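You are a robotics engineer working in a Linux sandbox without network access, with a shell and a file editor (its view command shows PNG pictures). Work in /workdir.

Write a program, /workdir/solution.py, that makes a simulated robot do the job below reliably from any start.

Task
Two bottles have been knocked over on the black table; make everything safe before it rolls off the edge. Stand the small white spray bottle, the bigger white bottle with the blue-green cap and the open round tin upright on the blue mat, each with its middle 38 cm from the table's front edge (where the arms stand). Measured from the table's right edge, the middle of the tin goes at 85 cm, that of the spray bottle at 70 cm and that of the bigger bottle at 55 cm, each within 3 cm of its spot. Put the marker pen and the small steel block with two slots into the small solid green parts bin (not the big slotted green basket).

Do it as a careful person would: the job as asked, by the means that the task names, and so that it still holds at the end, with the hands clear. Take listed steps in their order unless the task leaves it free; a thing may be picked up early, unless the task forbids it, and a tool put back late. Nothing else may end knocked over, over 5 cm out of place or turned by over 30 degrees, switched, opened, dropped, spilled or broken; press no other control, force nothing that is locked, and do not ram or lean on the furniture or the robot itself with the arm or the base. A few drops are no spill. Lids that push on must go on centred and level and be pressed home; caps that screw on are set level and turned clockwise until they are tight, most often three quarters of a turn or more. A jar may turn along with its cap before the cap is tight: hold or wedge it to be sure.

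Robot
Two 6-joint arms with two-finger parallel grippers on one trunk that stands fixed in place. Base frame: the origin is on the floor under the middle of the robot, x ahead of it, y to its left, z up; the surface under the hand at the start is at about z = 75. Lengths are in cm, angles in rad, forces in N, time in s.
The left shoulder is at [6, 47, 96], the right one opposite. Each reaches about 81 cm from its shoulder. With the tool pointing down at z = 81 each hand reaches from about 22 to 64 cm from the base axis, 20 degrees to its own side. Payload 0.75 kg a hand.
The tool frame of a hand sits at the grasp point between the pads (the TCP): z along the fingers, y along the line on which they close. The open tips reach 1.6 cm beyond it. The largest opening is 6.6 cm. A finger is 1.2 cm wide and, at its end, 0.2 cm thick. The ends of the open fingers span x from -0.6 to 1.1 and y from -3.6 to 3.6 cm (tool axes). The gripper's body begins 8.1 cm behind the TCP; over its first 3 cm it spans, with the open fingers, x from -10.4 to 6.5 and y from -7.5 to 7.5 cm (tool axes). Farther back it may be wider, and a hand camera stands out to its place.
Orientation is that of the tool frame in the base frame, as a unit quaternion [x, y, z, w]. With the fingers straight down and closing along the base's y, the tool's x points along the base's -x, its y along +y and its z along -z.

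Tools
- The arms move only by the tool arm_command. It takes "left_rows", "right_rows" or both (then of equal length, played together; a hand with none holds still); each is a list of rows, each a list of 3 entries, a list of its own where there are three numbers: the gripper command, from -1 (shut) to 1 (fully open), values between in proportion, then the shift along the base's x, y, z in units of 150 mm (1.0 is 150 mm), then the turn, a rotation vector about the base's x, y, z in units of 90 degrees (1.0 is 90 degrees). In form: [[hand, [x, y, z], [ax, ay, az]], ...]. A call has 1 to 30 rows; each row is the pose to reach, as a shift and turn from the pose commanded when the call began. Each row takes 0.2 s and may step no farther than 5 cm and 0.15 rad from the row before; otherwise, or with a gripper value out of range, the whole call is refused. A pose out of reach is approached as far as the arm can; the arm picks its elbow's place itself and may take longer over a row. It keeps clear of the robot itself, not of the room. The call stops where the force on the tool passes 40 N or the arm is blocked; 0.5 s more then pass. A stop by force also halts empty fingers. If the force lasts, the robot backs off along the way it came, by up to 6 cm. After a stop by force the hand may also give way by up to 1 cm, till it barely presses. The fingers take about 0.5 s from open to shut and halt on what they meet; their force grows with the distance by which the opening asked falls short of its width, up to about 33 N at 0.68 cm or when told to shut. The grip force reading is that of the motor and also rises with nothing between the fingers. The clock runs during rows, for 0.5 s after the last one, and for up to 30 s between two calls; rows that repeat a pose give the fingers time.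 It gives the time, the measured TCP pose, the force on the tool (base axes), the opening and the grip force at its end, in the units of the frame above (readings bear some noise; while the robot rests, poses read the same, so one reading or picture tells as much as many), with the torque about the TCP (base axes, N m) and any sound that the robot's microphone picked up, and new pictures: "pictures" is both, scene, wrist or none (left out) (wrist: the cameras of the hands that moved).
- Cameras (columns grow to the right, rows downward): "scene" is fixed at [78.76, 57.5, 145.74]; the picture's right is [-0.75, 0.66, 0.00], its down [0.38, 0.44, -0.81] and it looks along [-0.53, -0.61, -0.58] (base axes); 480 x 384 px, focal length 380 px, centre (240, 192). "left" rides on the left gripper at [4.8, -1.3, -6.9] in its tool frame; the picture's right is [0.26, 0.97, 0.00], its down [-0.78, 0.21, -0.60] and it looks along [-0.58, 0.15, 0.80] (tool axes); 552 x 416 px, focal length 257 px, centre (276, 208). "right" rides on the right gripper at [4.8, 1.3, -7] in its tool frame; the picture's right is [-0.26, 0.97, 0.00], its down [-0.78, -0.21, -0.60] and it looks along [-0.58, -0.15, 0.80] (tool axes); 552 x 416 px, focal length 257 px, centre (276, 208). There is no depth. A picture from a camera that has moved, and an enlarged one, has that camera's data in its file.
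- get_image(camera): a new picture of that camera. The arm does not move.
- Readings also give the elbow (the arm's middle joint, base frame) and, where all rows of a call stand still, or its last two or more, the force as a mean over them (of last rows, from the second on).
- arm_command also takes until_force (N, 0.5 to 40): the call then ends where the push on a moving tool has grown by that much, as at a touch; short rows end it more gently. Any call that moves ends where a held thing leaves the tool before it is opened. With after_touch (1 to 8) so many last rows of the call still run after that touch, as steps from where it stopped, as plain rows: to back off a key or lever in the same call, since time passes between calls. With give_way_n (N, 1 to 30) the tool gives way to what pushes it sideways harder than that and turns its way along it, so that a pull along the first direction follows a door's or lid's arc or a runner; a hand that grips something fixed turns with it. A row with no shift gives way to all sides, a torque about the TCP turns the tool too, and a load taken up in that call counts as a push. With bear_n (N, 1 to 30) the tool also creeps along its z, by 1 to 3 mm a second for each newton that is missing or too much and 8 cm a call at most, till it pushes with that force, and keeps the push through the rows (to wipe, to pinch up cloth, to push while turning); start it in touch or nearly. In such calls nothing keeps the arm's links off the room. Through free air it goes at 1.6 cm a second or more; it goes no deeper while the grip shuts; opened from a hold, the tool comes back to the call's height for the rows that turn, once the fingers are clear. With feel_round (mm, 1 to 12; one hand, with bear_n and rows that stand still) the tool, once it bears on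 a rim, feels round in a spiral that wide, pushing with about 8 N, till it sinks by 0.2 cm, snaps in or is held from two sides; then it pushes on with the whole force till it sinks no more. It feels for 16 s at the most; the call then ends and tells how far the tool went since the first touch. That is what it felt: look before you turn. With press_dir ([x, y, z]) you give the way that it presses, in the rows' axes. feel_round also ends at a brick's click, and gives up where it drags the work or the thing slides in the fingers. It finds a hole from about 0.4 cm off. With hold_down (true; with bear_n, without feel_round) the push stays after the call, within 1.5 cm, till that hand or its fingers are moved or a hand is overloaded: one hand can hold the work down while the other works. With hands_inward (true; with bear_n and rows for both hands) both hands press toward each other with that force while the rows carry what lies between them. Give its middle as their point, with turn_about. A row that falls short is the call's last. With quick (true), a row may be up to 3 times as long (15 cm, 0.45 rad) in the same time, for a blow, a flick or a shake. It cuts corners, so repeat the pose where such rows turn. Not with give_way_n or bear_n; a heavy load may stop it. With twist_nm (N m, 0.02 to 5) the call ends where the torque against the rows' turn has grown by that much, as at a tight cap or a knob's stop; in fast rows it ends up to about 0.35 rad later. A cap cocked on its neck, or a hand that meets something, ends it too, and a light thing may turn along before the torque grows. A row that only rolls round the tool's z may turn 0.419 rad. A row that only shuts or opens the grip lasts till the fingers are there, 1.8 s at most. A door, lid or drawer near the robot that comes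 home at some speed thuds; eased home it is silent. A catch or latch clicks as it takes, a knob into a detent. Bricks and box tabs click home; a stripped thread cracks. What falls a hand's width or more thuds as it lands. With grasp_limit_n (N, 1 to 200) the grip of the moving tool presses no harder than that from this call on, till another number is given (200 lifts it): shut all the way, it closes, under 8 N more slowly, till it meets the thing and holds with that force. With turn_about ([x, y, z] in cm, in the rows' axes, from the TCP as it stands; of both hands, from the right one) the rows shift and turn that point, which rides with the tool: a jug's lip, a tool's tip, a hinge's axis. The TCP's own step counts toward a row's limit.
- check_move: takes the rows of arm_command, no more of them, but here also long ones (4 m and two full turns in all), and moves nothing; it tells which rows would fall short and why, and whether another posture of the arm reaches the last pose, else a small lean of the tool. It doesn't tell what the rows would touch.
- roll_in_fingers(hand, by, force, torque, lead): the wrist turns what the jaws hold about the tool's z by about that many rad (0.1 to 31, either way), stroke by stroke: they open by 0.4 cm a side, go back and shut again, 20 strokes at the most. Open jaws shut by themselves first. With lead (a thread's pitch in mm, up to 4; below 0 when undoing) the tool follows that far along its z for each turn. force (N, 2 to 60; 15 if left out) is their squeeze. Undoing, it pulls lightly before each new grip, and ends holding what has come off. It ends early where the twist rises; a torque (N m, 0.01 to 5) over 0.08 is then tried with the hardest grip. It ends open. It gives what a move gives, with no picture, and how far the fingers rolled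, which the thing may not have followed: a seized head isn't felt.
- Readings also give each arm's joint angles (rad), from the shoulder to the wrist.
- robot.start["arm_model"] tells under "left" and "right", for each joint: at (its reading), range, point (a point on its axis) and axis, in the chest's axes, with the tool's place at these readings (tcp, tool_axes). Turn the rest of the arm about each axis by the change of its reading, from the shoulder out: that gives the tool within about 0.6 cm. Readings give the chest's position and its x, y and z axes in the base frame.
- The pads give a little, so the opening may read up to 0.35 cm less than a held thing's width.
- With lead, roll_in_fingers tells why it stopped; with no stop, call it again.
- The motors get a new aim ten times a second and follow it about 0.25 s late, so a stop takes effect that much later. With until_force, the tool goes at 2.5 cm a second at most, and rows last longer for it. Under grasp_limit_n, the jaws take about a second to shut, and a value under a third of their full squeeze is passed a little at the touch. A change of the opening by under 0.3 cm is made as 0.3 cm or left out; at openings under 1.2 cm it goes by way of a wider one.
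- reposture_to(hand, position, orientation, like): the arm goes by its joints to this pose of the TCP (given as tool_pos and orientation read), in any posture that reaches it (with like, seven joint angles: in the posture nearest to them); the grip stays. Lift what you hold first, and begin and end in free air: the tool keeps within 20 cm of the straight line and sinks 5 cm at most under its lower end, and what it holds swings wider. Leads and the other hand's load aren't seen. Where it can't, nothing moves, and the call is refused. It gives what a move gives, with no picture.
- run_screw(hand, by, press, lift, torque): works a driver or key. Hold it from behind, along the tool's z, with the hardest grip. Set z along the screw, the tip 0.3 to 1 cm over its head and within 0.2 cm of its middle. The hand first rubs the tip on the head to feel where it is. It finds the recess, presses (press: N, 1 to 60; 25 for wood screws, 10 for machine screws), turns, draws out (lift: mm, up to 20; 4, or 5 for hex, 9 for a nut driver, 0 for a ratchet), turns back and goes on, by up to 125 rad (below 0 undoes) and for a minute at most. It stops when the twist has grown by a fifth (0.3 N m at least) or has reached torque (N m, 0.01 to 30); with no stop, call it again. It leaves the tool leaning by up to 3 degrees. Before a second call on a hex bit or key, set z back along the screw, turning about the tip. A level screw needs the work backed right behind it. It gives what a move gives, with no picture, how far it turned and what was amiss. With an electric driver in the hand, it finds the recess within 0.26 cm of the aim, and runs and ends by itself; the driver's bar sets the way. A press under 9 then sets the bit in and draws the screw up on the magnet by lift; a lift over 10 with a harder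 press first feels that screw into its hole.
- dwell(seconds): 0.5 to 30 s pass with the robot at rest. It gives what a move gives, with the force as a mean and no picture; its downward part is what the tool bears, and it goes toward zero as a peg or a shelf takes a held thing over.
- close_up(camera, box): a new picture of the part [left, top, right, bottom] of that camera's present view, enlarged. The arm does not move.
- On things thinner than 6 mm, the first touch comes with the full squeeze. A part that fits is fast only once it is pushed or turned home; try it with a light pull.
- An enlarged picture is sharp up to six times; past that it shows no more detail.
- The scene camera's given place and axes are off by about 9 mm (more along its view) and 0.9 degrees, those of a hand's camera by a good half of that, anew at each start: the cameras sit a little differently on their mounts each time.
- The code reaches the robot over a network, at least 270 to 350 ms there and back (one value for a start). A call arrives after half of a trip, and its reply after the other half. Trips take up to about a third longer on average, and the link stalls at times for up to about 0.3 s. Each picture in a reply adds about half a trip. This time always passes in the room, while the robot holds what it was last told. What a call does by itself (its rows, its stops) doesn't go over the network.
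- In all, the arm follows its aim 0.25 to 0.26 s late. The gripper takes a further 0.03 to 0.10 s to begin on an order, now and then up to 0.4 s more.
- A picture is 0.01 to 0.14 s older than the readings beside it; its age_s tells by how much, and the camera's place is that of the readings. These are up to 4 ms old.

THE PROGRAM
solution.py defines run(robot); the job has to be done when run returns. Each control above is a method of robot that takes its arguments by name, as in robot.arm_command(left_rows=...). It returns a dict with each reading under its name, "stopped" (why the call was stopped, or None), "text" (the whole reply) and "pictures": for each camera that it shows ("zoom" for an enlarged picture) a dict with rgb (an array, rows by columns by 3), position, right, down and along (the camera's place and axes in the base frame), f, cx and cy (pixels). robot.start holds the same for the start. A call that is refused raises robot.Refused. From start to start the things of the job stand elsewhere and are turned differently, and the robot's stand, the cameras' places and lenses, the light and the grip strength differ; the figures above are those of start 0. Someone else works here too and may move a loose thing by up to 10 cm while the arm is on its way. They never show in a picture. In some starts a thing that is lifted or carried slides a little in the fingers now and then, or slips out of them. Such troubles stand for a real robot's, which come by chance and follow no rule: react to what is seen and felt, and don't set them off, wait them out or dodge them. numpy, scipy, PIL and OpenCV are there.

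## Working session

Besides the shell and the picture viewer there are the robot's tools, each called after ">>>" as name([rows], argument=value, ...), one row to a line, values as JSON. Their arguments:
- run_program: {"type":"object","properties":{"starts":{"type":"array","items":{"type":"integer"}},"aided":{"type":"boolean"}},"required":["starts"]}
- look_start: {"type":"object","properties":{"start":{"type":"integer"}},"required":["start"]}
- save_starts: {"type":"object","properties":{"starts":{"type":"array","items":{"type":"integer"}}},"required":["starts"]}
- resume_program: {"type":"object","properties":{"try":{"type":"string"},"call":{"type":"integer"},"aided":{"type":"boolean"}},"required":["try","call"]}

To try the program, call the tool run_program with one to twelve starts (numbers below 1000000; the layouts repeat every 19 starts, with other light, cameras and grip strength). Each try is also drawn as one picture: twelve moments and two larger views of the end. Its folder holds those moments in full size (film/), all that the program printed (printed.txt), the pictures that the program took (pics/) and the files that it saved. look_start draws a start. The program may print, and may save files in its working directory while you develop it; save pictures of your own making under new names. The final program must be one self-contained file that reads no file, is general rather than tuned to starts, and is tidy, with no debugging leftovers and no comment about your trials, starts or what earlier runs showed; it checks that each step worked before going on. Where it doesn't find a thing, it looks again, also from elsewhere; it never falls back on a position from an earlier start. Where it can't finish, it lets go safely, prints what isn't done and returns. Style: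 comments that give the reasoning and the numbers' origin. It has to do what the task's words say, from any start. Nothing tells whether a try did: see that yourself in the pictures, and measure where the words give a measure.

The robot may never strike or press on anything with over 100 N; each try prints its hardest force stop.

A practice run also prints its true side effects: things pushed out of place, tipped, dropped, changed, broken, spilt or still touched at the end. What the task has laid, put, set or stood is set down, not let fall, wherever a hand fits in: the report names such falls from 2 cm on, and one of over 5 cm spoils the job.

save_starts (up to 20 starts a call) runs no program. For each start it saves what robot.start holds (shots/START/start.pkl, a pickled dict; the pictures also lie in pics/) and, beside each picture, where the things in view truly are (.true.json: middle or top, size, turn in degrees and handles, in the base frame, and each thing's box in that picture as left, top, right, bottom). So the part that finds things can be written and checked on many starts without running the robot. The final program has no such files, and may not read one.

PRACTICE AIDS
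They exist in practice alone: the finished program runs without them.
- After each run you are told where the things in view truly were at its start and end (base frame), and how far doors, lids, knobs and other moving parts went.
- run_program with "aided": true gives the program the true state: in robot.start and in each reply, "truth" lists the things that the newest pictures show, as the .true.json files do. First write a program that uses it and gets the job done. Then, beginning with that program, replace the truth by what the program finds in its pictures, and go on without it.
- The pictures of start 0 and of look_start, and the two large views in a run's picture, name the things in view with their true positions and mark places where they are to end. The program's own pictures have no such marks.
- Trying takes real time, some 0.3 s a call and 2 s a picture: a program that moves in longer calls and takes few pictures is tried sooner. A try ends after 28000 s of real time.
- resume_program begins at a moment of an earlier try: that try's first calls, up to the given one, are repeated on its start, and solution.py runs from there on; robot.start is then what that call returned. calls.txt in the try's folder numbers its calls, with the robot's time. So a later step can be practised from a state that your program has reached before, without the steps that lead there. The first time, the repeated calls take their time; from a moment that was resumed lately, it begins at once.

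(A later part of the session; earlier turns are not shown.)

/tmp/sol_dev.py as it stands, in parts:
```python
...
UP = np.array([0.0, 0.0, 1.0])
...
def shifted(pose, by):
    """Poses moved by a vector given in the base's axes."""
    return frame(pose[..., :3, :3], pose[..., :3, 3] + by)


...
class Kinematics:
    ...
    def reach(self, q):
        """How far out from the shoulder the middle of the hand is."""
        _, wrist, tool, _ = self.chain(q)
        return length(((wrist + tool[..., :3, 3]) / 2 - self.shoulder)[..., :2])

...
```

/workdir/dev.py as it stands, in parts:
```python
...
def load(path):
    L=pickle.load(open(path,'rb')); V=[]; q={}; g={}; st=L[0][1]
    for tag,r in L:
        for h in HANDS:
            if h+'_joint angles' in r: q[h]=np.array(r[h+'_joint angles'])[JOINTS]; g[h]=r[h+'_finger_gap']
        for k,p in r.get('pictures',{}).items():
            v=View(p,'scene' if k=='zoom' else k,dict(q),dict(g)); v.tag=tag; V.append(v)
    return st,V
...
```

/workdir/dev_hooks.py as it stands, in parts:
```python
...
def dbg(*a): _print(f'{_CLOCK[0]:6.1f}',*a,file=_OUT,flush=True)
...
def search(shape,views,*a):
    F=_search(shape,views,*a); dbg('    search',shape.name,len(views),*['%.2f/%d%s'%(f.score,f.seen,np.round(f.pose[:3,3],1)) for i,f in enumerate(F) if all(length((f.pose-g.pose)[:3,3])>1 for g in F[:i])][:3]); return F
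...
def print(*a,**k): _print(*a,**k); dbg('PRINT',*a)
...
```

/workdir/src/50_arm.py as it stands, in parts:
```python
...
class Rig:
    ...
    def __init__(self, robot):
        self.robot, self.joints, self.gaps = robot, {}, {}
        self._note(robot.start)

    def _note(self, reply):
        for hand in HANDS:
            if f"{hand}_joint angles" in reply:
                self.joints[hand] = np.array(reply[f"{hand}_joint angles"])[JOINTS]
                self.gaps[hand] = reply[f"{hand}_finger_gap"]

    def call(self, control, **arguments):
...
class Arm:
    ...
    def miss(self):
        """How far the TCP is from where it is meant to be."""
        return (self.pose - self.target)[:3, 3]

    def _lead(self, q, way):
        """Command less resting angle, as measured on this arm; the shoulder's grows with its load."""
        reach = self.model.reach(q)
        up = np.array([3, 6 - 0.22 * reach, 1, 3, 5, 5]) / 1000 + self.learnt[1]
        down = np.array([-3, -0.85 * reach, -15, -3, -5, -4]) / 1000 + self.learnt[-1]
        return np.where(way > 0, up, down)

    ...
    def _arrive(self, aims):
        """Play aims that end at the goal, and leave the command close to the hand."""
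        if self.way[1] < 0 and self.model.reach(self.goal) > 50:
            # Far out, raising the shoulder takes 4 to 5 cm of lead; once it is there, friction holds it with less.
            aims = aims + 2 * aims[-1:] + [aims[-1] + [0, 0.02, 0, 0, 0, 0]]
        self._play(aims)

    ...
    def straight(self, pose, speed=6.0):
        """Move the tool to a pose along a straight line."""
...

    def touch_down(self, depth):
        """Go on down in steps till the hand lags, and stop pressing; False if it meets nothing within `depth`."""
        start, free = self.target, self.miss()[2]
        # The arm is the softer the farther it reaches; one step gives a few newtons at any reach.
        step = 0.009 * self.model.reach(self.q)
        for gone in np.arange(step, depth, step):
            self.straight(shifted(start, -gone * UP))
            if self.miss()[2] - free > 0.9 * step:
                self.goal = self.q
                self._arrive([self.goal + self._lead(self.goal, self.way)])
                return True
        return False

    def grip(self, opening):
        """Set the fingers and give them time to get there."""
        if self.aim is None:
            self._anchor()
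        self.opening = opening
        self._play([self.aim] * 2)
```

```bash
cd /workdir; grep -n -B42 -A28 STOPPED runs/018_start54/dbg.txt | cut -c1-200
```

```text
197- 222.8     fit  marker pen scene 0.68/56 [ 0.01 -0.03  0.  ] 1 deg
198- 222.8     fit  steel block scene 0.81/39 [-0.03  0.    0.  ] 1 deg
199- 222.8     fit  parts bin scene 0.83/140 [-0.27 -0.09 -0.  ] 1 deg
200- 222.8 MOVE marker pen [29.49 -0.71 75.85] lying right cost 1.3 t90 open 3.9 stop None
201- 228.9       l 18 at [ 26.03  61.99 108.02] miss [ 0.03 -0.01  0.02] gap 2.52 F [11.7, 6.3, 4.7] cmd [-0.46 -0.04  0.65] way --+-+- L [ 0 -4  0 -3 -4  0]
202- 234.3       r 23 at [29.63 -0.89 85.81] miss [-0.03  0.    0.06] gap 6.59 F [-7.6, -16.0, 1.3] cmd [0.11 0.62 0.67] way ++-+-+ L [0 0 0 0 0 0]
203- 235.7       r 2 at [29.58 -0.65 85.83] miss [-0.08  0.24  0.08] gap 3.91 F [-4.7, -8.9, 1.7] cmd [0.16 0.39 0.65] way ++-+-+ L [0 0 0 0 0 0]
204- 236.7       r 1 at [29.46 -0.93 85.43] miss [-0.2  -0.04 -0.32] gap 3.91 F [1.7, 2.9, 4.2] cmd [0.15 0.17 0.61] way ++++-+ L [-1 -1  0 -4  1 -3]
205- 237.7       r 1 at [29.61 -0.89 85.67] miss [-0.05  0.   -0.08] gap 3.91 F [-7.9, -16.4, 0.0] cmd [0.22 0.35 0.79] way ++-+-+ L [-2 -1  3 -6  7 -3]
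206- 237.7   PIC 47 approach ['right']
207- 237.7     fit  marker pen right 0.73/60 [ 0.08 -0.04  0.  ] 1 deg
208- 237.7     fit  steel block right 0.78/50 [0.02 0.05 0.  ] 0 deg
209- 239.8       r 3 at [29.69 -0.85 82.93] miss [-0.06  0.08  0.18] gap 3.91 F [2.0, 3.2, 5.9] cmd [0.14 0.1  0.3 ] way ++++-- L [-2 -1 -6 -6  7  0]
210- 239.8   PIC 48 approach ['right']
211- 239.8     fit  marker pen right 0.71/60 [0.01 0.02 0.  ] 0 deg
212- 241.7       r 3 at [29.67 -0.89 80.03] miss [-0.09  0.02  0.28] gap 3.91 F [0.9, 2.5, 4.8] cmd [0.19 0.19 0.2 ] way ++++-+ L [-2 -1 -6 -6  7 -3]
213- 242.7       r 1 at [29.7  -0.99 79.61] miss [-0.06 -0.08 -0.14] gap 3.91 F [-6.7, -12.0, 3.1] cmd [0.29 0.42 0.58] way ++-+-+ L [-3  3  3 -4  7 -3]
214- 242.7   PIC 49 approach ['right']
215- 242.7     fit  marker pen right 0.70/56 [ 0.05 -0.01  0.  ] 0 deg
216- 244.8       r 3 at [29.64 -1.06 76.66] miss [-0.17 -0.14 -0.09] gap 3.89 F [-6.7, -11.4, 6.3] cmd [0.33 0.36 0.4 ] way ++++-+ L [-3  3 -8 -4  7 -3]
217- 244.8   PIC 50 approach ['right']
218- 244.8     fit  marker pen right 0.69/53 [-0.04  0.02  0.  ] 0 deg
219- 246.7       r 2 at [29.67 -0.99 76.61] miss [-0.14 -0.08 -0.14] gap 1.57 F [-2.3, -5.8, 6.2] cmd [0.3  0.29 0.45] way ++++-+ L [-3  3 -8 -4  7 -3]
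220- 248.7       r 6 at [29.77 -1.03 80.14] miss [ 0.1  -0.04  0.03] gap 1.57 F [2.1, 5.4, -1.9] cmd [0.24 0.61 1.58] way +--+++ L [-3  0  3 -4  0 -3]
221- 252.9       r 17 at [ 26.72 -36.71  86.85] miss [0.45 0.26 0.2 ] gap 1.57 F [10.1, 5.9, -3.0] cmd [-0.02 -0.15  0.43] way --++-+ L [ 0  0 -8 -4  7 -3]
222- 254.0       r 1 at [ 26.34 -36.98  86.65] miss [ 0.07 -0.01 -0.  ] gap 1.57 F [10.4, 6.6, -3.5] cmd [ 0.08 -0.03  0.5 ] way --++-+ L [-3 -6  3 -1  2 -4]
223- 254.0   PIC 51 deliver ['right']
224- 254.0   PIC 52 deliver ['zoom']
225- 254.0     fit HAND marker pen right 0.79/52 [0.07 0.1  0.31] 1 deg
226- 254.0     fit  parts bin right 0.86/42 [ 0.04 -0.01  0.  ] 0 deg
227- 254.0     fit  parts bin scene 0.81/177 [-0.32 -0.18 -0.  ] 1 deg
228- 254.0 LOWER
229- 256.5       r 1 at [ 26.35 -37.19  86.26] miss [ 0.12 -0.09  0.01] gap 1.57 F [-7.8, -5.0, -0.4] cmd [0.22 0.21 0.16] way ++--++ L [-3  3  3  0  0 -4]
230- 258.2       r 4 at [ 26.1  -37.27  82.11] miss [-0.13 -0.18 -0.14] gap 1.57 F [1.2, -1.5, 7.3] cmd [-0.01  0.06 -0.03] way +++--+ L [-3  3  3  0  2 -4]
231- 258.2   PIC 53 lower ['right']
232- 258.2     fit  parts bin right 0.80/22 [-0.01  0.   -0.  ] 0 deg
233- 260.3       r 4 at [ 26.04 -37.24  77.89] miss [-0.2  -0.14 -0.06] gap 1.57 F [2.2, 2.3, 6.5] cmd [ 0.02  0.02 -0.09] way +++--+ L [-3  3  3  0  2 -4]
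234- 261.3       r 1 at [ 26.02 -37.24  77.64] miss [-0.22 -0.15 -0.11] gap 1.57 F [0.2, -0.2, 7.0] cmd [ 0.04  0.02 -0.04] way +++--+ L [-3  3  3  0  2 -4]
235- 262.3       r 1 at [ 26.07 -37.23  77.41] miss [-0.16 -0.13 -0.13] gap 1.57 F [0.5, 0.8, 7.3] cmd [-0.01  0.01 -0.02] way +++--+ L [-3  3  3  0  2 -4]
236- 263.3       r 1 at [ 25.96 -37.28  77.14] miss [-0.27 -0.18 -0.2 ] gap 1.57 F [0.3, 2.3, 7.2] cmd [0.09 0.06 0.05] way +++--+ L [-3  3  3  0  2 -4]
237- 264.3       r 1 at [ 25.93 -37.29  76.98] miss [-0.3  -0.19 -0.15] gap 1.57 F [-3.1, -3.1, 10.6] cmd [0.12 0.07 0.01] way +++--+ L [-3  3  3  0  2 -4]
238- 265.3       r 1 at [ 25.98 -37.31  76.98] miss [-0.25 -0.21  0.05] gap 1.57 F [-7.9, -1.9, 23.2] cmd [ 0.07  0.09 -0.2 ] way +++--+ L [-3  3  3  0  2 -4]
239: 266.6 STOPPED stopped in row 1 (right hand): the force on the tool passed its limit at 40 N (the readings are from after the stop); the commanded pose is now the measured one
240- 266.6 TEXT arm_command ['stopped in row 1 (right hand): the force on the tool passed its limit at 40 N (the readings are from after the stop); the commanded pose is now the measured one']
241- 266.6       r 1 at [ 25.98 -37.29  76.98] miss [0. 0. 0.] gap 1.57 F [-5.2, -1.3, 4.2] cmd None way +++--+ L [-3  3  3  0  2 -4]
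242- 266.6 PRINT Trouble: the right arm stopped: stopped in row 1 (right hand): the force on the tool passed its limit at 40 N (the readings are from after the stop); the commanded pose is now the mea
243- 267.6 ANCHOR
244- 270.0       r 8 at [ 25.97 -37.32  86.5 ] miss [-0.   -0.03  0.02] gap 1.57 F [1.2, -0.4, -11.0] cmd [0.55 0.31 0.84] way +--++- L [-3 -6  3 -1  0  0]
245- 279.9       r 41 at [28.83 -1.62 79.58] miss [ 0.21 -0.27 -0.27] gap 1.57 F [-8.0, -16.5, 2.2] cmd [-0.06  0.58  0.7 ] way ++-++- L [-3  3  3 -1  0  0]
246- 281.5       r 4 at [28.61 -1.2  80.12] miss [-0.02  0.15  0.27] gap 1.57 F [-0.1, -0.1, -1.2] cmd [0.21 0.65 1.63] way +--++- L [ 0 -6  2 -1  0  1]
247- 282.7       r 1 at [28.57 -1.23 79.97] miss [-0.05  0.12  0.12] gap 1.57 F [-2.1, -6.0, 3.4] cmd [0.11 0.3  0.43] way ++-++- L [-1  1  3 -1 -1  4]
248- 282.7   PIC 54 deliver ['right']
249- 282.7   PIC 55 deliver ['zoom']
250- 282.7     fit HAND marker pen right 0.62/56 [-0.19 -0.16 -0.5 ] 2 deg
251- 282.7     fit  spray bottle scene 0.68/22 [-0.18  0.04  0.  ] 0 deg
252- 282.7     fit  bigger bottle scene 0.73/53 [-0.01  0.04 -0.  ] 0 deg
253- 282.7     fit  steel block scene 0.86/53 [-0.01  0.01  0.  ] 0 deg
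254- 282.7     fit  parts bin scene 0.81/65 [-0.32 -0.18  0.  ] 0 deg
255- 282.7 LOWER
256- 285.8       r 4 at [28.68 -1.48 79.48] miss [-0.1  -0.29 -0.37] gap 1.57 F [7.0, 11.7, -1.5] cmd [0.2  0.61 1.68] way +-+--+ L [-1 -4  3  0  2 -4]
257- 287.0       r 2 at [28.73 -1.44 77.76] miss [-0.04 -0.25 -0.29] gap 1.57 F [1.0, 2.5, 5.1] cmd [-0.01  0.27  0.41] way +++--+ L [-1  1  3  0  2 -4]
258- 288.0       r 1 at [28.71 -1.5  77.25] miss [-0.07 -0.3  -0.34] gap 1.57 F [1.4, 1.1, 4.4] cmd [0.02 0.32 0.46] way +++--+ L [-1  1  3  0  2 -4]
259- 289.0       r 1 at [28.73 -1.52 76.85] miss [-0.05 -0.33 -0.28] gap 1.57 F [1.3, -1.6, 7.1] cmd [-0.01  0.34  0.41] way +++--+ L [-1  1  3  0  2 -4]
260- 290.0       r 1 at [28.74 -1.5  76.54] miss [-0.04 -0.3  -0.12] gap 1.57 F [-1.6, -4.7, 9.0] cmd [-0.02  0.32  0.25] way +++--+ L [-1  1  3  0  2 -4]
261- 291.0       r 1 at [28.74 -1.5  76.54] miss [-0.04 -0.3   0.33] gap 1.57 F [-2.4, -5.1, 15.2] cmd [-0.01  0.32 -0.21] way +++--+ L [-1  1  3  0  2 -4]
262- 292.0       r 1 at [28.74 -1.5  76.54] miss [0. 0. 0.] gap 1.57 F [-1.7, -1.5, 9.9] cmd [-0.05  0.02  0.12] way +++--+ L [-1  1  3  0  2 -4]
263- 292.0 TOUCH at [-0.04 -0.3  -0.3 ]
264- 293.9       r 2 at [28.69 -1.37 76.65] miss [-0.05  0.13  0.1 ] gap 3.82 F [5.1, 10.0, 0.1] cmd [-0.   -0.11  0.02] way +++--+ L [-1  1  3  0  2 -4]
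265- 296.9       r 11 at [28.68 -1.46 85.82] miss [0.11 0.01 0.17] gap 3.86 F [-1.9, -3.3, -2.0] cmd [0.08 0.49 1.57] way +---++ L [-1 -4  3  0 -1 -4]
266- 296.9   PIC 56 inspect ['right']
267- 296.9     fit  marker pen right 0.71/60 [-0.04 -0.06  0.  ] 2 deg
```

```bash
cd /workdir && grep -n -B14 -A22 STOPPED runs/018_start53/dbg.txt | cut -c1-200; grep -h "MOVE\|PRINT" runs/018_start5[34]/dbg.txt | cut -c1-160
```

```text
291- 319.3     fit  tin right 0.54/35 [ 0.51  0.55 -0.  ] 0 deg
292- 319.3     fit  parts bin right 0.25/46 [ 0.    0.01 -0.  ] 1 deg
293- 319.3   PIC 62 check ['zoom']
294- 319.3     fit  parts bin scene 0.77/228 [-0.22 -0.19 -0.  ] 1 deg
295- 322.1       r 3 at [ 30.26 -20.98  82.84] miss [-0.07 -0.2  -0.01] gap 6.16 F [2.4, 1.3, 6.8] cmd [-0.06  0.13 -0.13] way ++++-- L [-1  4  2 -4  4  5]
296- 322.1   PIC 63 approach ['right']
297- 322.1     fit  steel block right 0.86/60 [0.01 0.02 0.  ] 0 deg
298- 324.1       r 3 at [ 30.28 -20.98  79.8 ] miss [-0.06 -0.22 -0.05] gap 6.16 F [4.8, 2.0, 7.4] cmd [-0.08  0.13 -0.09] way ++++-+ L [-1  4  2 -4  4  1]
299- 324.1   PIC 64 approach ['right']
300- 324.1     fit  steel block right 0.87/59 [0.04 0.01 0.  ] 0 deg
301- 326.1       r 3 at [ 30.3  -20.89  76.85] miss [-0.08 -0.14 -0.  ] gap 6.16 F [2.3, 3.1, 6.2] cmd [-0.06  0.04 -0.13] way ++++-+ L [-1  4  2 -4  4  1]
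302- 326.1   PIC 65 approach ['right']
303- 326.1     fit  steel block right 0.86/53 [0.01 0.04 0.  ] 0 deg
304- 328.1       r 2 at [ 30.27 -20.87  76.81] miss [-0.11 -0.12 -0.04] gap 3.94 F [-0.8, -0.1, 6.2] cmd [-0.03  0.03 -0.09] way ++++-+ L [-1  4  2 -4  4  1]
305: 330.4 STOPPED stopped in row 3 (right hand): the held thing left the tool; the commanded pose is now the measured one
306- 330.4 TEXT arm_command ['stopped in row 3 (right hand): the held thing left the tool; the commanded pose is now the measured one']
307- 330.4       r 3 at [ 30.37 -20.69  80.58] miss [0. 0. 0.] gap 0.0 F [-0.4, 1.3, 1.1] cmd None way +---++ L [ -1 -11   0   6  -6   1]
308- 330.4 PRINT Trouble: the right arm stopped: stopped in row 3 (right hand): the held thing left the tool; the commanded pose is now the measured one.
309- 331.4 ANCHOR
310- 333.1       r 2 at [ 30.42 -20.68  80.62] miss [0.05 0.01 0.04] gap 6.2 F [-0.6, -1.0, -1.4] cmd [0.34 0.38 0.83] way +---++ L [ -1 -11   0   6  -6   1]
311- 335.5       r 8 at [ 30.44 -20.56  90.05] miss [0.06 0.13 0.42] gap 6.2 F [0.1, -0.1, -9.6] cmd [0.35 0.51 1.55] way +---++ L [ -1 -11   0   6  -6   1]
312- 335.5   PIC 66 watch ['zoom']
313- 335.5     fit  spray bottle scene 0.77/39 [-0.17  0.14  0.  ] 0 deg
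314- 335.5     fit  bigger bottle scene 0.78/55 [-0.14  0.   -0.  ] 0 deg
315- 335.5     fit  tin scene 0.72/83 [-0.06  0.11  0.  ] 0 deg
316- 335.5     fit  parts bin scene 0.76/154 [-0.16 -0.2  -0.  ] 1 deg
317- 338.1       r 6 at [ 26.91 -23.98 102.4 ] miss [-0.06  0.38  0.4 ] gap 6.2 F [0.1, 2.1, -9.0] cmd [ 0.12 -0.28  1.26] way +--++- L [ -1 -11   0  -4  -6   5]
318- 339.3       r 2 at [ 26.94 -24.14 102.57] miss [-0.03  0.23  0.57] gap 6.59 F [-0.7, 0.0, -8.6] cmd [ 0.09 -0.13  1.09] way +--++- L [ -1 -11   0  -4  -6   5]
319- 339.3   PIC 67 locate ['right']
320- 339.3   PIC 68 locate ['zoom']
321- 342.8       r 8 at [ 19.08 -33.1   96.24] miss [ 0.15 -0.06  0.09] gap 6.59 F [5.9, 8.8, 5.1] cmd [-0.14 -0.05  0.25] way --++-- L [ -1 -11   2  -4   4   5]
322- 342.8   PIC 69 locate ['right']
323- 342.8   PIC 70 locate ['zoom']
324- 342.8     search steel block 4 0.81/219[ 30.6 -20.7  76. ] 0.33/229[ 30.2 -22.9  76. ] 0.26/112[25.9 -1.8 76. ]
325- 342.8 NOTE steel block [ 30.57 -20.73  76.  ] upright placed False None
326- 342.8 MOVE steel block [ 30.57 -20.73  76.  ] upright right cost 0.6 t0 open 6.2 stop None
327- 347.5       r 10 at [ 30.78 -20.85  85.64] miss [ 0.21 -0.11 -0.21] gap 6.59 F [-9.0, -10.1, -0.3] cmd [0.27 0.43 0.51] way -+-+++ L [-1  4  0 -4 -6  1]
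  86.3 MOVE spray bottle [41.52  0.12 81.9 ] upright left cost 0.7 t60 open 6.6 stop None
 158.2 MOVE bigger bottle [ 43.16 -18.51  83.1 ] upright right cost 0.6 t60 open 6.6 stop None
 210.8 MOVE tin [36.46 10.71 78.3 ] upright left cost 0.8 t10 open 2.5 stop None
 258.5 MOVE marker pen [40.52 -9.28 75.85] lying right cost 0.9 t90 open 3.9 stop None
 312.7 MOVE steel block [ 30.24 -20.77  76.  ] upright right cost 0.6 t0 open 6.2 stop None
 330.4 PRINT Trouble: the right arm stopped: stopped in row 3 (right hand): the held thing left the tool; the commanded pose is now the measured one.
 342.8 MOVE steel block [ 30.57 -20.73  76.  ] upright right cost 0.6 t0 open 6.2 stop None
 387.4 PRINT All five things are in their places.
  84.8 MOVE spray bottle [38.08  9.71 77.22] lying left cost 0.9 t50 open 6.6 stop None
 151.1 MOVE bigger bottle [ 33.54 -13.46  83.1 ] upright left cost 0.4 t40 open 6.6 stop None
 190.6 MOVE tin [27.9  26.59 78.3 ] upright left cost 0.5 t0 open 2.5 stop None
 222.8 MOVE marker pen [29.49 -0.71 75.85] lying right cost 1.3 t90 open 3.9 stop None
 266.6 PRINT Trouble: the right arm stopped: stopped in row 1 (right hand): the force on the tool passed its limit at 40 N (the readings are from after the stop
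 296.9 MOVE marker pen [28.93 -1.77 75.85] lying right cost 1.4 t90 open 3.9 stop None
 341.2 MOVE steel block [ 40.97 -11.62  76.  ] upright right cost 1.7 t0 open 6.2 stop None
 397.1 PRINT All five things are in their places.
```

```bash
cd /workdir && cat > t22.py <<'EOF'
import re,glob,numpy as np
rows=[]
for f in sorted(glob.glob('runs/01[78]*/dbg.txt')):
    cur=None; name=''
    for l in open(f):
        if 'MOVE' in l: name=l.split('MOVE')[1].split('[')[0].strip()
        if 'LOWER' in l: cur=[]
        m=re.search(r' [lr] (\d+) at \[(.*?)\] miss \[(.*?)\].* F \[(.*?)\]',l)
        if m and cur is not None: cur.append((int(m[1]),float(m[2].split()[2]),float(m[3].split()[2]),float(m[4].split(',')[2])))
        if ('TOUCH' in l or 'STOPPED' in l) and cur:
            k=max(i for i,c in enumerate(cur[:-1]) if c[0]>1 and (i==len(cur)-2 or True) and all(d[0]==1 or j==len(cur)-1 for j,d in list(enumerate(cur))[i+1:]))
            rows.append((f[5:16],name,cur[k:-1])); cur=None
import sys
for f,n,c in rows:
    if n.split()[-1] in sys.argv[1:]: print(f[9:],n[-5:],' '.join('%.2f|%.0f'%(x[2],x[3]) for x in c))
EOF
python t22.py pen block | cut -c1-150
```

```text
38 r pen -0.13|5 -0.14|6 -0.08|6 -0.02|7 -0.08|7 0.13|15
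38 block 0.08|5 0.04|6 0.05|5 0.10|5 -0.00|4 0.25|12 0.42|19
40 r pen 0.09|7 -0.01|7 -0.00|7 -0.03|8 -0.00|8 0.04|8 0.08|8 0.25|17 0.47|34
40 block -0.14|6 -0.12|7 -0.13|6 -0.13|6 -0.15|6 -0.10|6 -0.10|7 0.09|17
42 r pen -0.18|3 -0.18|4 0.03|6 0.40|13
42 r pen 0.12|7 0.09|5 0.09|6 0.07|6 0.18|8 0.35|15 0.55|24
42 block 0.16|6 0.02|6 0.14|6 0.13|6 0.32|12 0.53|16
43 r pen -0.02|7 -0.12|8 -0.23|7 -0.16|7 -0.20|8 -0.20|8 -0.10|10 -0.17|10 -0.05|16 0.11|28 0.30|35
43 block -0.23|6 -0.15|5 -0.17|5 -0.12|6 -0.15|6 -0.08|6 0.02|11
44 r pen 0.04|8 0.06|8 0.01|8 0.04|8 0.01|8 0.05|8 -0.04|9 0.13|20 0.33|29
44 block 0.05|6 0.01|6 -0.02|6 -0.05|6 -0.07|7 -0.01|7 -0.03|6 0.03|12 0.18|16 0.33|25
45 r pen 0.23|7 0.09|7 0.11|8 0.12|8 0.13|9 0.17|8 0.34|14 0.61|25
45 block 0.08|7 0.08|6 0.04|6 0.10|7 0.02|8 0.08|7 0.18|16 0.43|18
46 r pen -0.19|7 -0.16|8 -0.28|6 -0.19|8 -0.14|15 0.08|22
46 block 0.01|6 -0.01|6 0.00|7 -0.02|6 -0.02|7 0.03|6 0.17|16 0.35|19
47 r pen -0.18|5 -0.21|6 -0.01|7 0.19|9 0.64|18
47 r pen 0.10|6 0.07|7 0.05|6 0.05|6 0.18|8 0.39|18
47 block -0.03|6 -0.05|5 -0.02|5 -0.12|6 -0.05|5 -0.02|5 0.23|13
48 r pen 0.16|6 0.09|7 0.06|6 0.07|7 0.07|6 0.09|7 0.18|13 0.41|22
48 block 0.07|5 0.07|6 0.11|6 0.02|6 0.04|7 0.05|5 0.00|7 0.17|19 0.39|20
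49 r pen 0.04|7 0.01|6 0.01|7 -0.01|6 -0.01|9 0.10|9 0.25|15 0.51|21
49 block -0.14|5 -0.06|5 -0.10|5 -0.15|4 -0.10|4 -0.07|6 0.08|8 0.31|15
50 block -0.36|3 -0.29|2 -0.25|2 0.13|8
50 r pen -0.01|4 -0.12|4 -0.09|6 0.18|10 0.68|12
50 r pen 0.09|6 -0.07|6 -0.10|5 -0.04|6 0.03|7 0.22|14 0.54|21
50 block -0.08|5 -0.06|5 0.00|5 -0.00|5 -0.10|6 0.20|12
51 r pen 0.07|4 0.18|5 0.13|4 0.13|5 0.62|11
51 r pen -0.19|6 -0.18|6 -0.01|9 0.07|16 0.39|21
51 block -0.39|3 -0.45|3 -0.18|6 0.26|8
51 block -0.07|4 -0.17|4 -0.17|4 -0.17|4 -0.03|14 0.29|17
52 r pen -0.05|4 -0.10|5 -0.13|4 -0.18|4 0.13|11 0.60|16
52 r pen -0.15|8 -0.15|8 -0.12|7 -0.02|7 -0.06|7 -0.06|10 0.15|25
52 block 0.31|6 0.21|7 0.20|7 0.18|6 0.14|6 0.19|6 0.24|10 0.44|18 0.67|22
53 r pen -0.02|6 -0.14|6 -0.16|7 -0.21|7 -0.03|10 0.23|19
53 block 0.08|7 0.02|6 0.02|6 0.07|6 0.14|6 0.10|7 0.31|17 0.58|24
54 r pen -0.06|6 -0.11|7 -0.13|7 -0.20|7 -0.15|11
54 r pen -0.29|5 -0.34|4 -0.28|7 -0.12|9 0.33|15
54 r pen -0.06|6 -0.10|7 -0.08|6 -0.10|7 -0.05|10 0.11|22 0.29|33
54 block 0.06|5 -0.05|6 -0.00|5 -0.05|6 -0.10|6 -0.07|6 0.04|7 0.09|12 0.25|26
55 r pen 0.10|5 -0.04|5 0.01|6 0.15|10 0.57|15
55 r pen 0.15|5 0.17|7 0.13|6 0.22|7 0.16|6 0.10|9 0.37|19 0.61|24
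55 block 0.05|6 -0.01|6 0.05|5 0.05|5 0.15|5 0.15|6 0.35|13
56 r pen 0.11|6 0.05|7 0.03|7 0.00|7 0.01|6 0.13|9 0.30|17 0.49|24
56 block 0.04|5 -0.05|6 -0.02|6 -0.05|6 0.02|6 0.02|4 0.17|12 0.35|16
58 r pen -0.18|4 -0.07|4 -0.20|5 0.28|12
58 r pen 0.01|8 -0.02|6 0.00|7 0.00|7 0.03|6 -0.02|7 0.01|8 0.16|19 0.35|30
58 block 0.07|5 0.03|7 0.03|5 0.05|6 0.07|5 0.03|6 0.09|11 0.31|20
59 r pen -0.01|5 -0.05|5 -0.00|5 -0.00|4 0.05|11 0.49|15
59 r pen 0.08|7 0.01|8 0.03|7 -0.02|7 0.05|7 0.00|10 0.10|12 0.32|23
59 block 0.04|7 -0.01|6 -0.04|6 -0.05|6 -0.05|7 -0.03|6 -0.01|6 0.11|13 0.27|19
60 r pen 0.10|8 0.12|8 0.08|8 -0.00|7 0.04|7 0.02|8 0.11|10 0.26|24 0.46|32
60 block 0.05|6 0.06|7 0.07|8 0.02|6 0.06|6 0.02|7 0.06|7 0.10|10 0.30|18
65 r pen 0.29|4 0.01|4 0.01|4 0.20|9 0.63|15 1.05|16
65 r pen 0.12|8 0.06|7 0.06|7 0.11|8 0.04|8 0.01|9 0.22|20 0.45|31
65 block 0.02|6 -0.04|6 0.00|7 -0.02|6 -0.02|7 -0.06|7 0.04|10 0.20|16 0.42|19
68 r pen -0.18|5 -0.23|4 -0.13|5 -0.13|4 0.22|8 0.58|12
68 r pen -0.00|7 -0.18|6 -0.12|6 -0.21|6 -0.13|6 0.11|13 0.31|24
68 block 0.19|5 0.13|5 0.06|6 0.21|6 0.18|6 0.14|6 0.20|7 0.41|13 0.68|19
```

```bash
cd /workdir && python t22.py bottle tin | cut -c1-100
```

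```text
38 ottle 0.03|5 -0.00|5 -0.09|5 0.06|5 0.40|9 0.85|14
38 ottle 0.23|8 0.19|9 0.13|9 0.43|10 0.99|11
38 ottle -0.53|3 -0.18|4 -0.21|5 0.25|6
38 tin 0.06|5 0.03|5 -0.03|5 0.10|6 0.61|14
40 ottle -0.18|5 -0.19|4 0.20|7 0.60|11
40 ottle -0.47|4 -0.45|5 0.18|6
40 tin -0.09|6 0.03|5 0.02|6 0.07|8 0.50|12
42 ottle -0.02|6 -0.19|5 0.01|6 0.17|7 0.60|11
42 ottle -0.27|6 -0.34|5 -0.13|6 0.34|9
42 tin -0.02|6 -0.05|4 -0.05|5 0.10|7 0.54|10
43 ottle -0.05|9 -0.12|8 0.07|10 0.44|10
43 ottle -0.22|4 -0.24|4 -0.02|5 0.45|6
43 tin -0.20|5 -0.15|5 -0.19|6 0.27|11
44 ottle 0.13|6 -0.01|6 0.07|6 0.37|8 0.83|10
44 ottle -0.31|6 -0.29|6 -0.18|8 0.29|9
44 tin -0.00|5 -0.06|5 0.09|6 -0.08|4 0.37|10 0.78|16
45 ottle -0.10|4 -0.26|4 -0.20|5 0.32|7 0.88|12
45 ottle -0.25|6 -0.28|6 -0.28|6 0.13|8 0.49|10
45 tin -0.07|5 -0.01|6 0.23|10 0.74|12
46 ottle -0.00|6 -0.01|6 -0.04|7 0.46|10
46 ottle 0.16|2 -0.37|4 0.11|7 0.58|9 1.14|10
46 tin -0.04|4 -0.04|5 -0.14|4 0.10|9 0.51|11
47 ottle -0.20|5 -0.19|6 -0.23|5 -0.13|4 0.29|10
47 ottle 0.24|4 -0.06|6 0.14|7 0.64|9 1.12|11
47 ottle 0.12|3 0.03|4 -0.07|4 0.44|9 0.96|9
47 tin -0.07|5 -0.10|4 -0.11|5 0.15|10 0.59|14
48 ottle 0.20|8 -0.00|7 0.13|8 0.38|9 0.81|12
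48 ottle -0.05|6 0.01|6 0.16|6 0.61|9
48 tin -0.41|5 -0.35|5 0.01|9 0.52|12
49 ottle 0.01|7 -0.08|7 -0.22|7 0.21|8 0.72|11
49 ottle -0.23|4 -0.31|5 -0.15|6 0.38|8
49 tin 0.01|5 -0.08|5 0.03|8 0.50|12
50 ottle 0.21|6 0.17|6 0.07|7 0.42|8 0.93|9
50 ottle -0.79|2 -0.41|5 0.13|7
50 tin -0.25|5 -0.22|5 0.04|8 0.52|10
51 ottle 0.04|5 -0.12|5 -0.10|7 0.21|7 0.65|10
51 ottle -0.24|3 -0.41|4 -0.42|6 0.03|8 0.44|11
51 tin -0.39|6 -0.44|4 -0.24|7 0.22|12
52 ottle 0.13|6 0.04|7 -0.00|8 0.55|9 0.97|10
52 ottle 0.01|6 0.08|8 0.50|8
52 tin -0.16|6 -0.28|5 0.12|7 0.54|12
53 ottle 0.22|6 0.02|6 -0.27|8 0.21|9 0.84|10
53 ottle 0.01|3 -0.07|4 -0.11|2 0.29|6 0.71|9
53 tin -0.49|4 -0.26|8 0.16|10
54 ottle 0.25|4 0.11|5 0.24|5 0.68|10 1.16|13
54 ottle -0.16|5 -0.23|4 -0.08|4 0.42|8
54 tin 0.05|6 0.05|5 0.04|6 0.25|10 0.58|16
55 ottle -0.19|7 -0.07|8 -0.06|10 0.32|10
55 ottle 0.23|4 0.04|5 0.14|5 0.43|7 0.92|9
55 tin 0.02|6 -0.14|5 -0.14|5 0.12|7 0.59|12
56 ottle -0.13|7 -0.18|8 -0.11|8 0.47|10
56 ottle -0.31|3 -0.42|2 -0.23|6 0.22|10
56 tin -0.03|5 -0.01|6 -0.07|6 0.28|9 0.68|12
58 ottle -0.02|4 -0.17|3 0.15|6 0.63|8
58 ottle -0.06|2 -0.26|2 0.27|4 0.78|8
58 tin -0.09|6 -0.12|5 -0.15|5 0.10|9 0.55|12
59 ottle -0.35|4 -0.43|4 -0.25|6 0.24|8
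59 ottle -0.35|3 -0.11|4 0.27|6
59 tin -0.06|4 -0.14|5 -0.12|4 0.26|9 0.69|14
60 ottle -0.09|6 -0.14|6 0.12|7 0.58|10
60 ottle -0.18|3 -0.22|3 -0.01|4 0.67|7
60 tin 0.24|6 0.14|5 0.21|6 0.21|7 0.54|11 0.97|17
65 ottle 0.13|6 0.07|6 0.01|6 0.14|8 0.38|9 0.84|11
65 ottle -0.81|4 -0.51|6 -0.05|8
65 tin 0.13|5 0.07|4 0.14|5 0.14|5 0.49|10 0.94|14
68 ottle -0.14|8 -0.08|7 0.01|7 0.54|10
68 ottle -0.50|5 -0.40|5 -0.08|6 0.26|10
68 tin -0.13|6 -0.16|5 -0.17|6 0.27|11 0.77|17
```

```bash
cd /workdir && python - <<'EOF'
p='src/50_arm.py'; s=open(p).read()
s=s.replace('''self.robot, self.joints, self.gaps = robot, {}, {}''','''self.robot, self.joints, self.gaps, self.forces = robot, {}, {}, {}''')
s=s.replace('''                self.gaps[hand] = reply[f"{hand}_finger_gap"]
''','''                self.gaps[hand], self.forces[hand] = reply[f"{hand}_finger_gap"], reply[f"{hand}_force"]
''')
a=s.index('    def touch_down'); b=s.index('    def grip(')
s=s[:a]+'''    def touch_down(self, depth):
        """Go on down in steps till something bears the hand, and stop pressing; False if nothing does."""
        start, free_lag, free_force = self.target, self.miss()[2], self.rig.forces[self.hand][2]
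        # The arm is the softer the farther it reaches: far out a touch shows as lag, close by as force.
        # While the joints keep their direction, their friction changes the force by 4 N at most.
        step = 0.009 * self.model.reach(self.q)
        for gone in np.arange(step, depth, step):
            self.straight(shifted(start, -gone * UP))
            if self.miss()[2] - free_lag > 0.9 * step or self.rig.forces[self.hand][2] - free_force > 7:
                self.goal = self.q
                self._arrive([self.goal + self._lead(self.goal, self.way)])
                return True
        return False

'''+s[b:]
open(p,'w').write(s)
EOF
python - <<'EOF'
import pickle
L=pickle.load(open('/workdir/runs/018_start54/log.pkl','rb'))
seen=set()
for t,r in L:
    k=(t,tuple(sorted(x for x in r if 'force' in x or 'joint' in x or 'gap' in x)))
    if k not in seen: seen.add(k); print(k)
EOF
```

```text
('start', ('left_finger_gap', 'left_force', 'left_grasp_force', 'left_joint angles', 'right_finger_gap', 'right_force', 'right_grasp_force', 'right_joint angles'))
('reposture_to', ('left_finger_gap', 'left_force', 'left_grasp_force', 'left_joint angles', 'right_finger_gap', 'right_force', 'right_grasp_force', 'right_joint angles'))
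('arm_command', ("left joints allow a turn about the tool's z of", 'left_finger_gap', 'left_force', 'left_grasp_force', 'left_joint angles', 'right_finger_gap', 'right_force', 'right_grasp_force', 'right_joint angles'))
('arm_command', ('left_finger_gap', 'left_force', 'left_grasp_force', 'left_joint angles', "right joints allow a turn about the tool's z of", 'right_finger_gap', 'right_force', 'right_grasp_force', 'right_joint angles'))
('survey', ())
('arm_command', ("left joints allow a turn about the tool's z of", 'left_finger_gap', 'left_force', 'left_grasp_force', 'left_joint angles', 'left_mean force', 'right_finger_gap', 'right_force', 'right_grasp_force', 'right_joint angles', 'right_mean force'))
('zoom', ())
('watch', ())
('approach', ())
('deliver', ())
('inspect', ())
('arm_command', ('left_finger_gap', 'left_force', 'left_grasp_force', 'left_joint angles', 'left_mean force', "right joints allow a turn about the tool's z of", 'right_finger_gap', 'right_force', 'right_grasp_force', 'right_joint angles', 'right_mean force'))
('lower', ())
('check', ())
```

View /workdir/runs/018_start54/film.png

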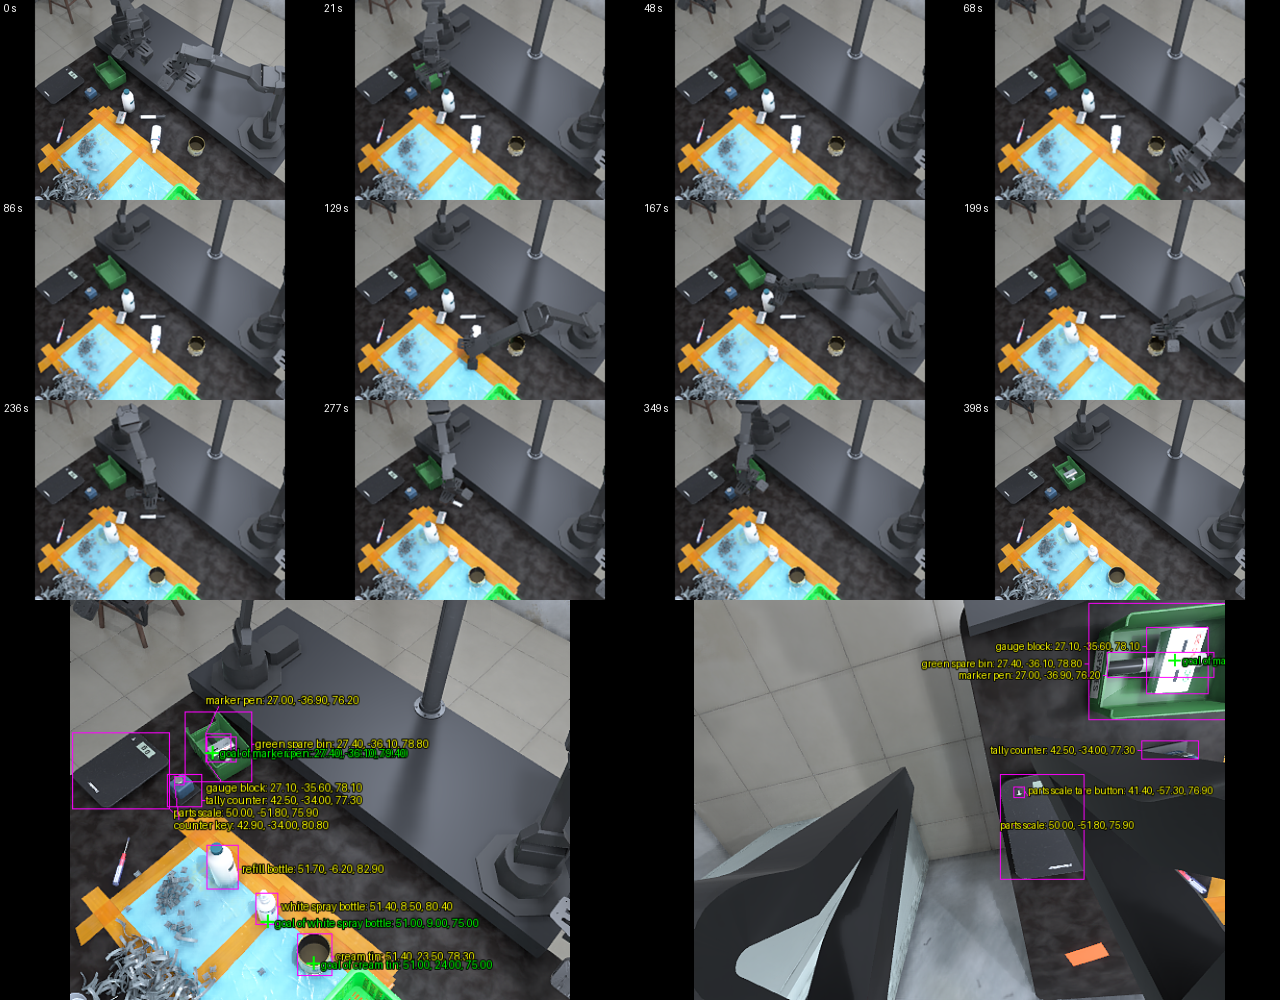

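```bash
cd /workdir && grep -l next_move t*.py; for f in $(grep -l next_move t*.py | tail -1); do cat $f; done; cat dev_common.py; python -m pyflakes --version 2>&1 | head -1; python -m pylint --version 2>&1 | head -1; python -c "import coverage" 2>&1
```

```text
t3.py
from dev import *
NAMES={SPRAY:'white spray bottle',REFILL:'refill bottle',TIN:'cream tin',PEN:'marker pen',BLOCK:'gauge block',BIN:'green spare bin'}
def true_pose(shape,t):
    e=t.get(NAMES[shape])
    if e is None: return None
    c=np.array(e['centre']); yaw=np.radians(e['yaw'])
    if shape is PEN: return shape.resting('lying',*c[:2],yaw)
    if shape in(SPRAY,REFILL) and e['tilt']>45:
        top=np.array(t['spray button' if shape is SPRAY else 'refill cap']['centre']); d=top-c; d[2]=0; d/=length(d)
        m=c+d*(1.5 if shape is SPRAY else .2); return shape.resting('lying',*m[:2],np.arctan2(d[1],d[0]))
    return shape.resting('upright',*c[:2],yaw)
class A:
    def __init__(s,m): s.model=m
def world(s):
    t=alltruth(s); st=start(s); things={sh:Thing(sh,true_pose(sh,t)) for sh in NAMES}; mat=np.array(t['blue mat']['top'][:2])
    for sh,dy in((REFILL,-11),(SPRAY,4),(TIN,19)): things[sh].spot=mat+[-3,dy]
    P=Planner({h:A(Kinematics(st,h)) for h in HANDS},things)
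    P.fixed+=[solid_around(cuboid(mat[0]+np.array([-15,-8]),mat[1]+np.array([-43,-35]),(75,81))),solid_around(cuboid(mat[0]+np.array([-5,30]),mat[1]+np.array([29,55]),(75,86)))]
    P.table=(mat[0]-41,mat[1]-66,mat[1]+66)
    return P,things
def describe(P,p):
    if p is None: return 'None'
    m=P.arms[p.hand].model; g=p.grasp
    return f"{p.hand[0]} c{p.cost:.1f} t{np.degrees(np.arccos(-g[2,2])):.0f} o{p.opening:.1f}"

if __name__=='__main__':
  for s in range(19):
    P,things=world(s); out=[]; t0=time.time()
    for sh in (SPRAY,REFILL,TIN,PEN,BLOCK):
        th=things[sh]
        for k in range(4):
            if th.placed: break
            r=P.next_move(th)
            if not r: out.append('NONE'); break
            o,p=r; p.into_bin=p.stopover is None and o.spot is None; m=P.arms[p.hand].model
            a,b=m.motors(shifted(p.pick,3.5*UP)),m.motors(shifted(p.place,P.place_lift(p.into_bin)*UP))
            path=P.route(m,a,b,o.shape.width,o,carry(np.linalg.inv(p.grasp),o.shape.points))
            low=over_table(carry(m.tool(path)@np.linalg.inv(p.grasp),o.shape.points)).max()
            o.pose=p.place@np.linalg.inv(p.grasp); o.placed=p.into_bin or o.spot is not None and length(o.pose[:2,3]-o.spot)<1
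            out.append(o.shape.name[:3]+' '+describe(P,p)[:-5]+f' h{low:.0f}'+('' if o.placed else str(o.pose[:2,3].round())+o.stance()[0])+' |')
    print(s,*out,round(time.time()-t0,1))
import json,pickle,numpy as np
def truth(s):
    th={}
    for c in ['scene','left','right']:
        for t in json.load(open(f'/workdir/shots/{s}/pics/000_{c}.true.json'))['things']:
            if t['name'] not in th or 'size' in t: th[t['name']]=t
    return th
def start(s):
    return pickle.load(open(f'/workdir/shots/{s}/start.pkl','rb'))
python3.13: No module named pyflakes
python3.13: No module named pylint
Traceback (most recent call last):
  File "<string>", line 1, in <module>
    import coverage
ModuleNotFoundError: No module named 'coverage'
```

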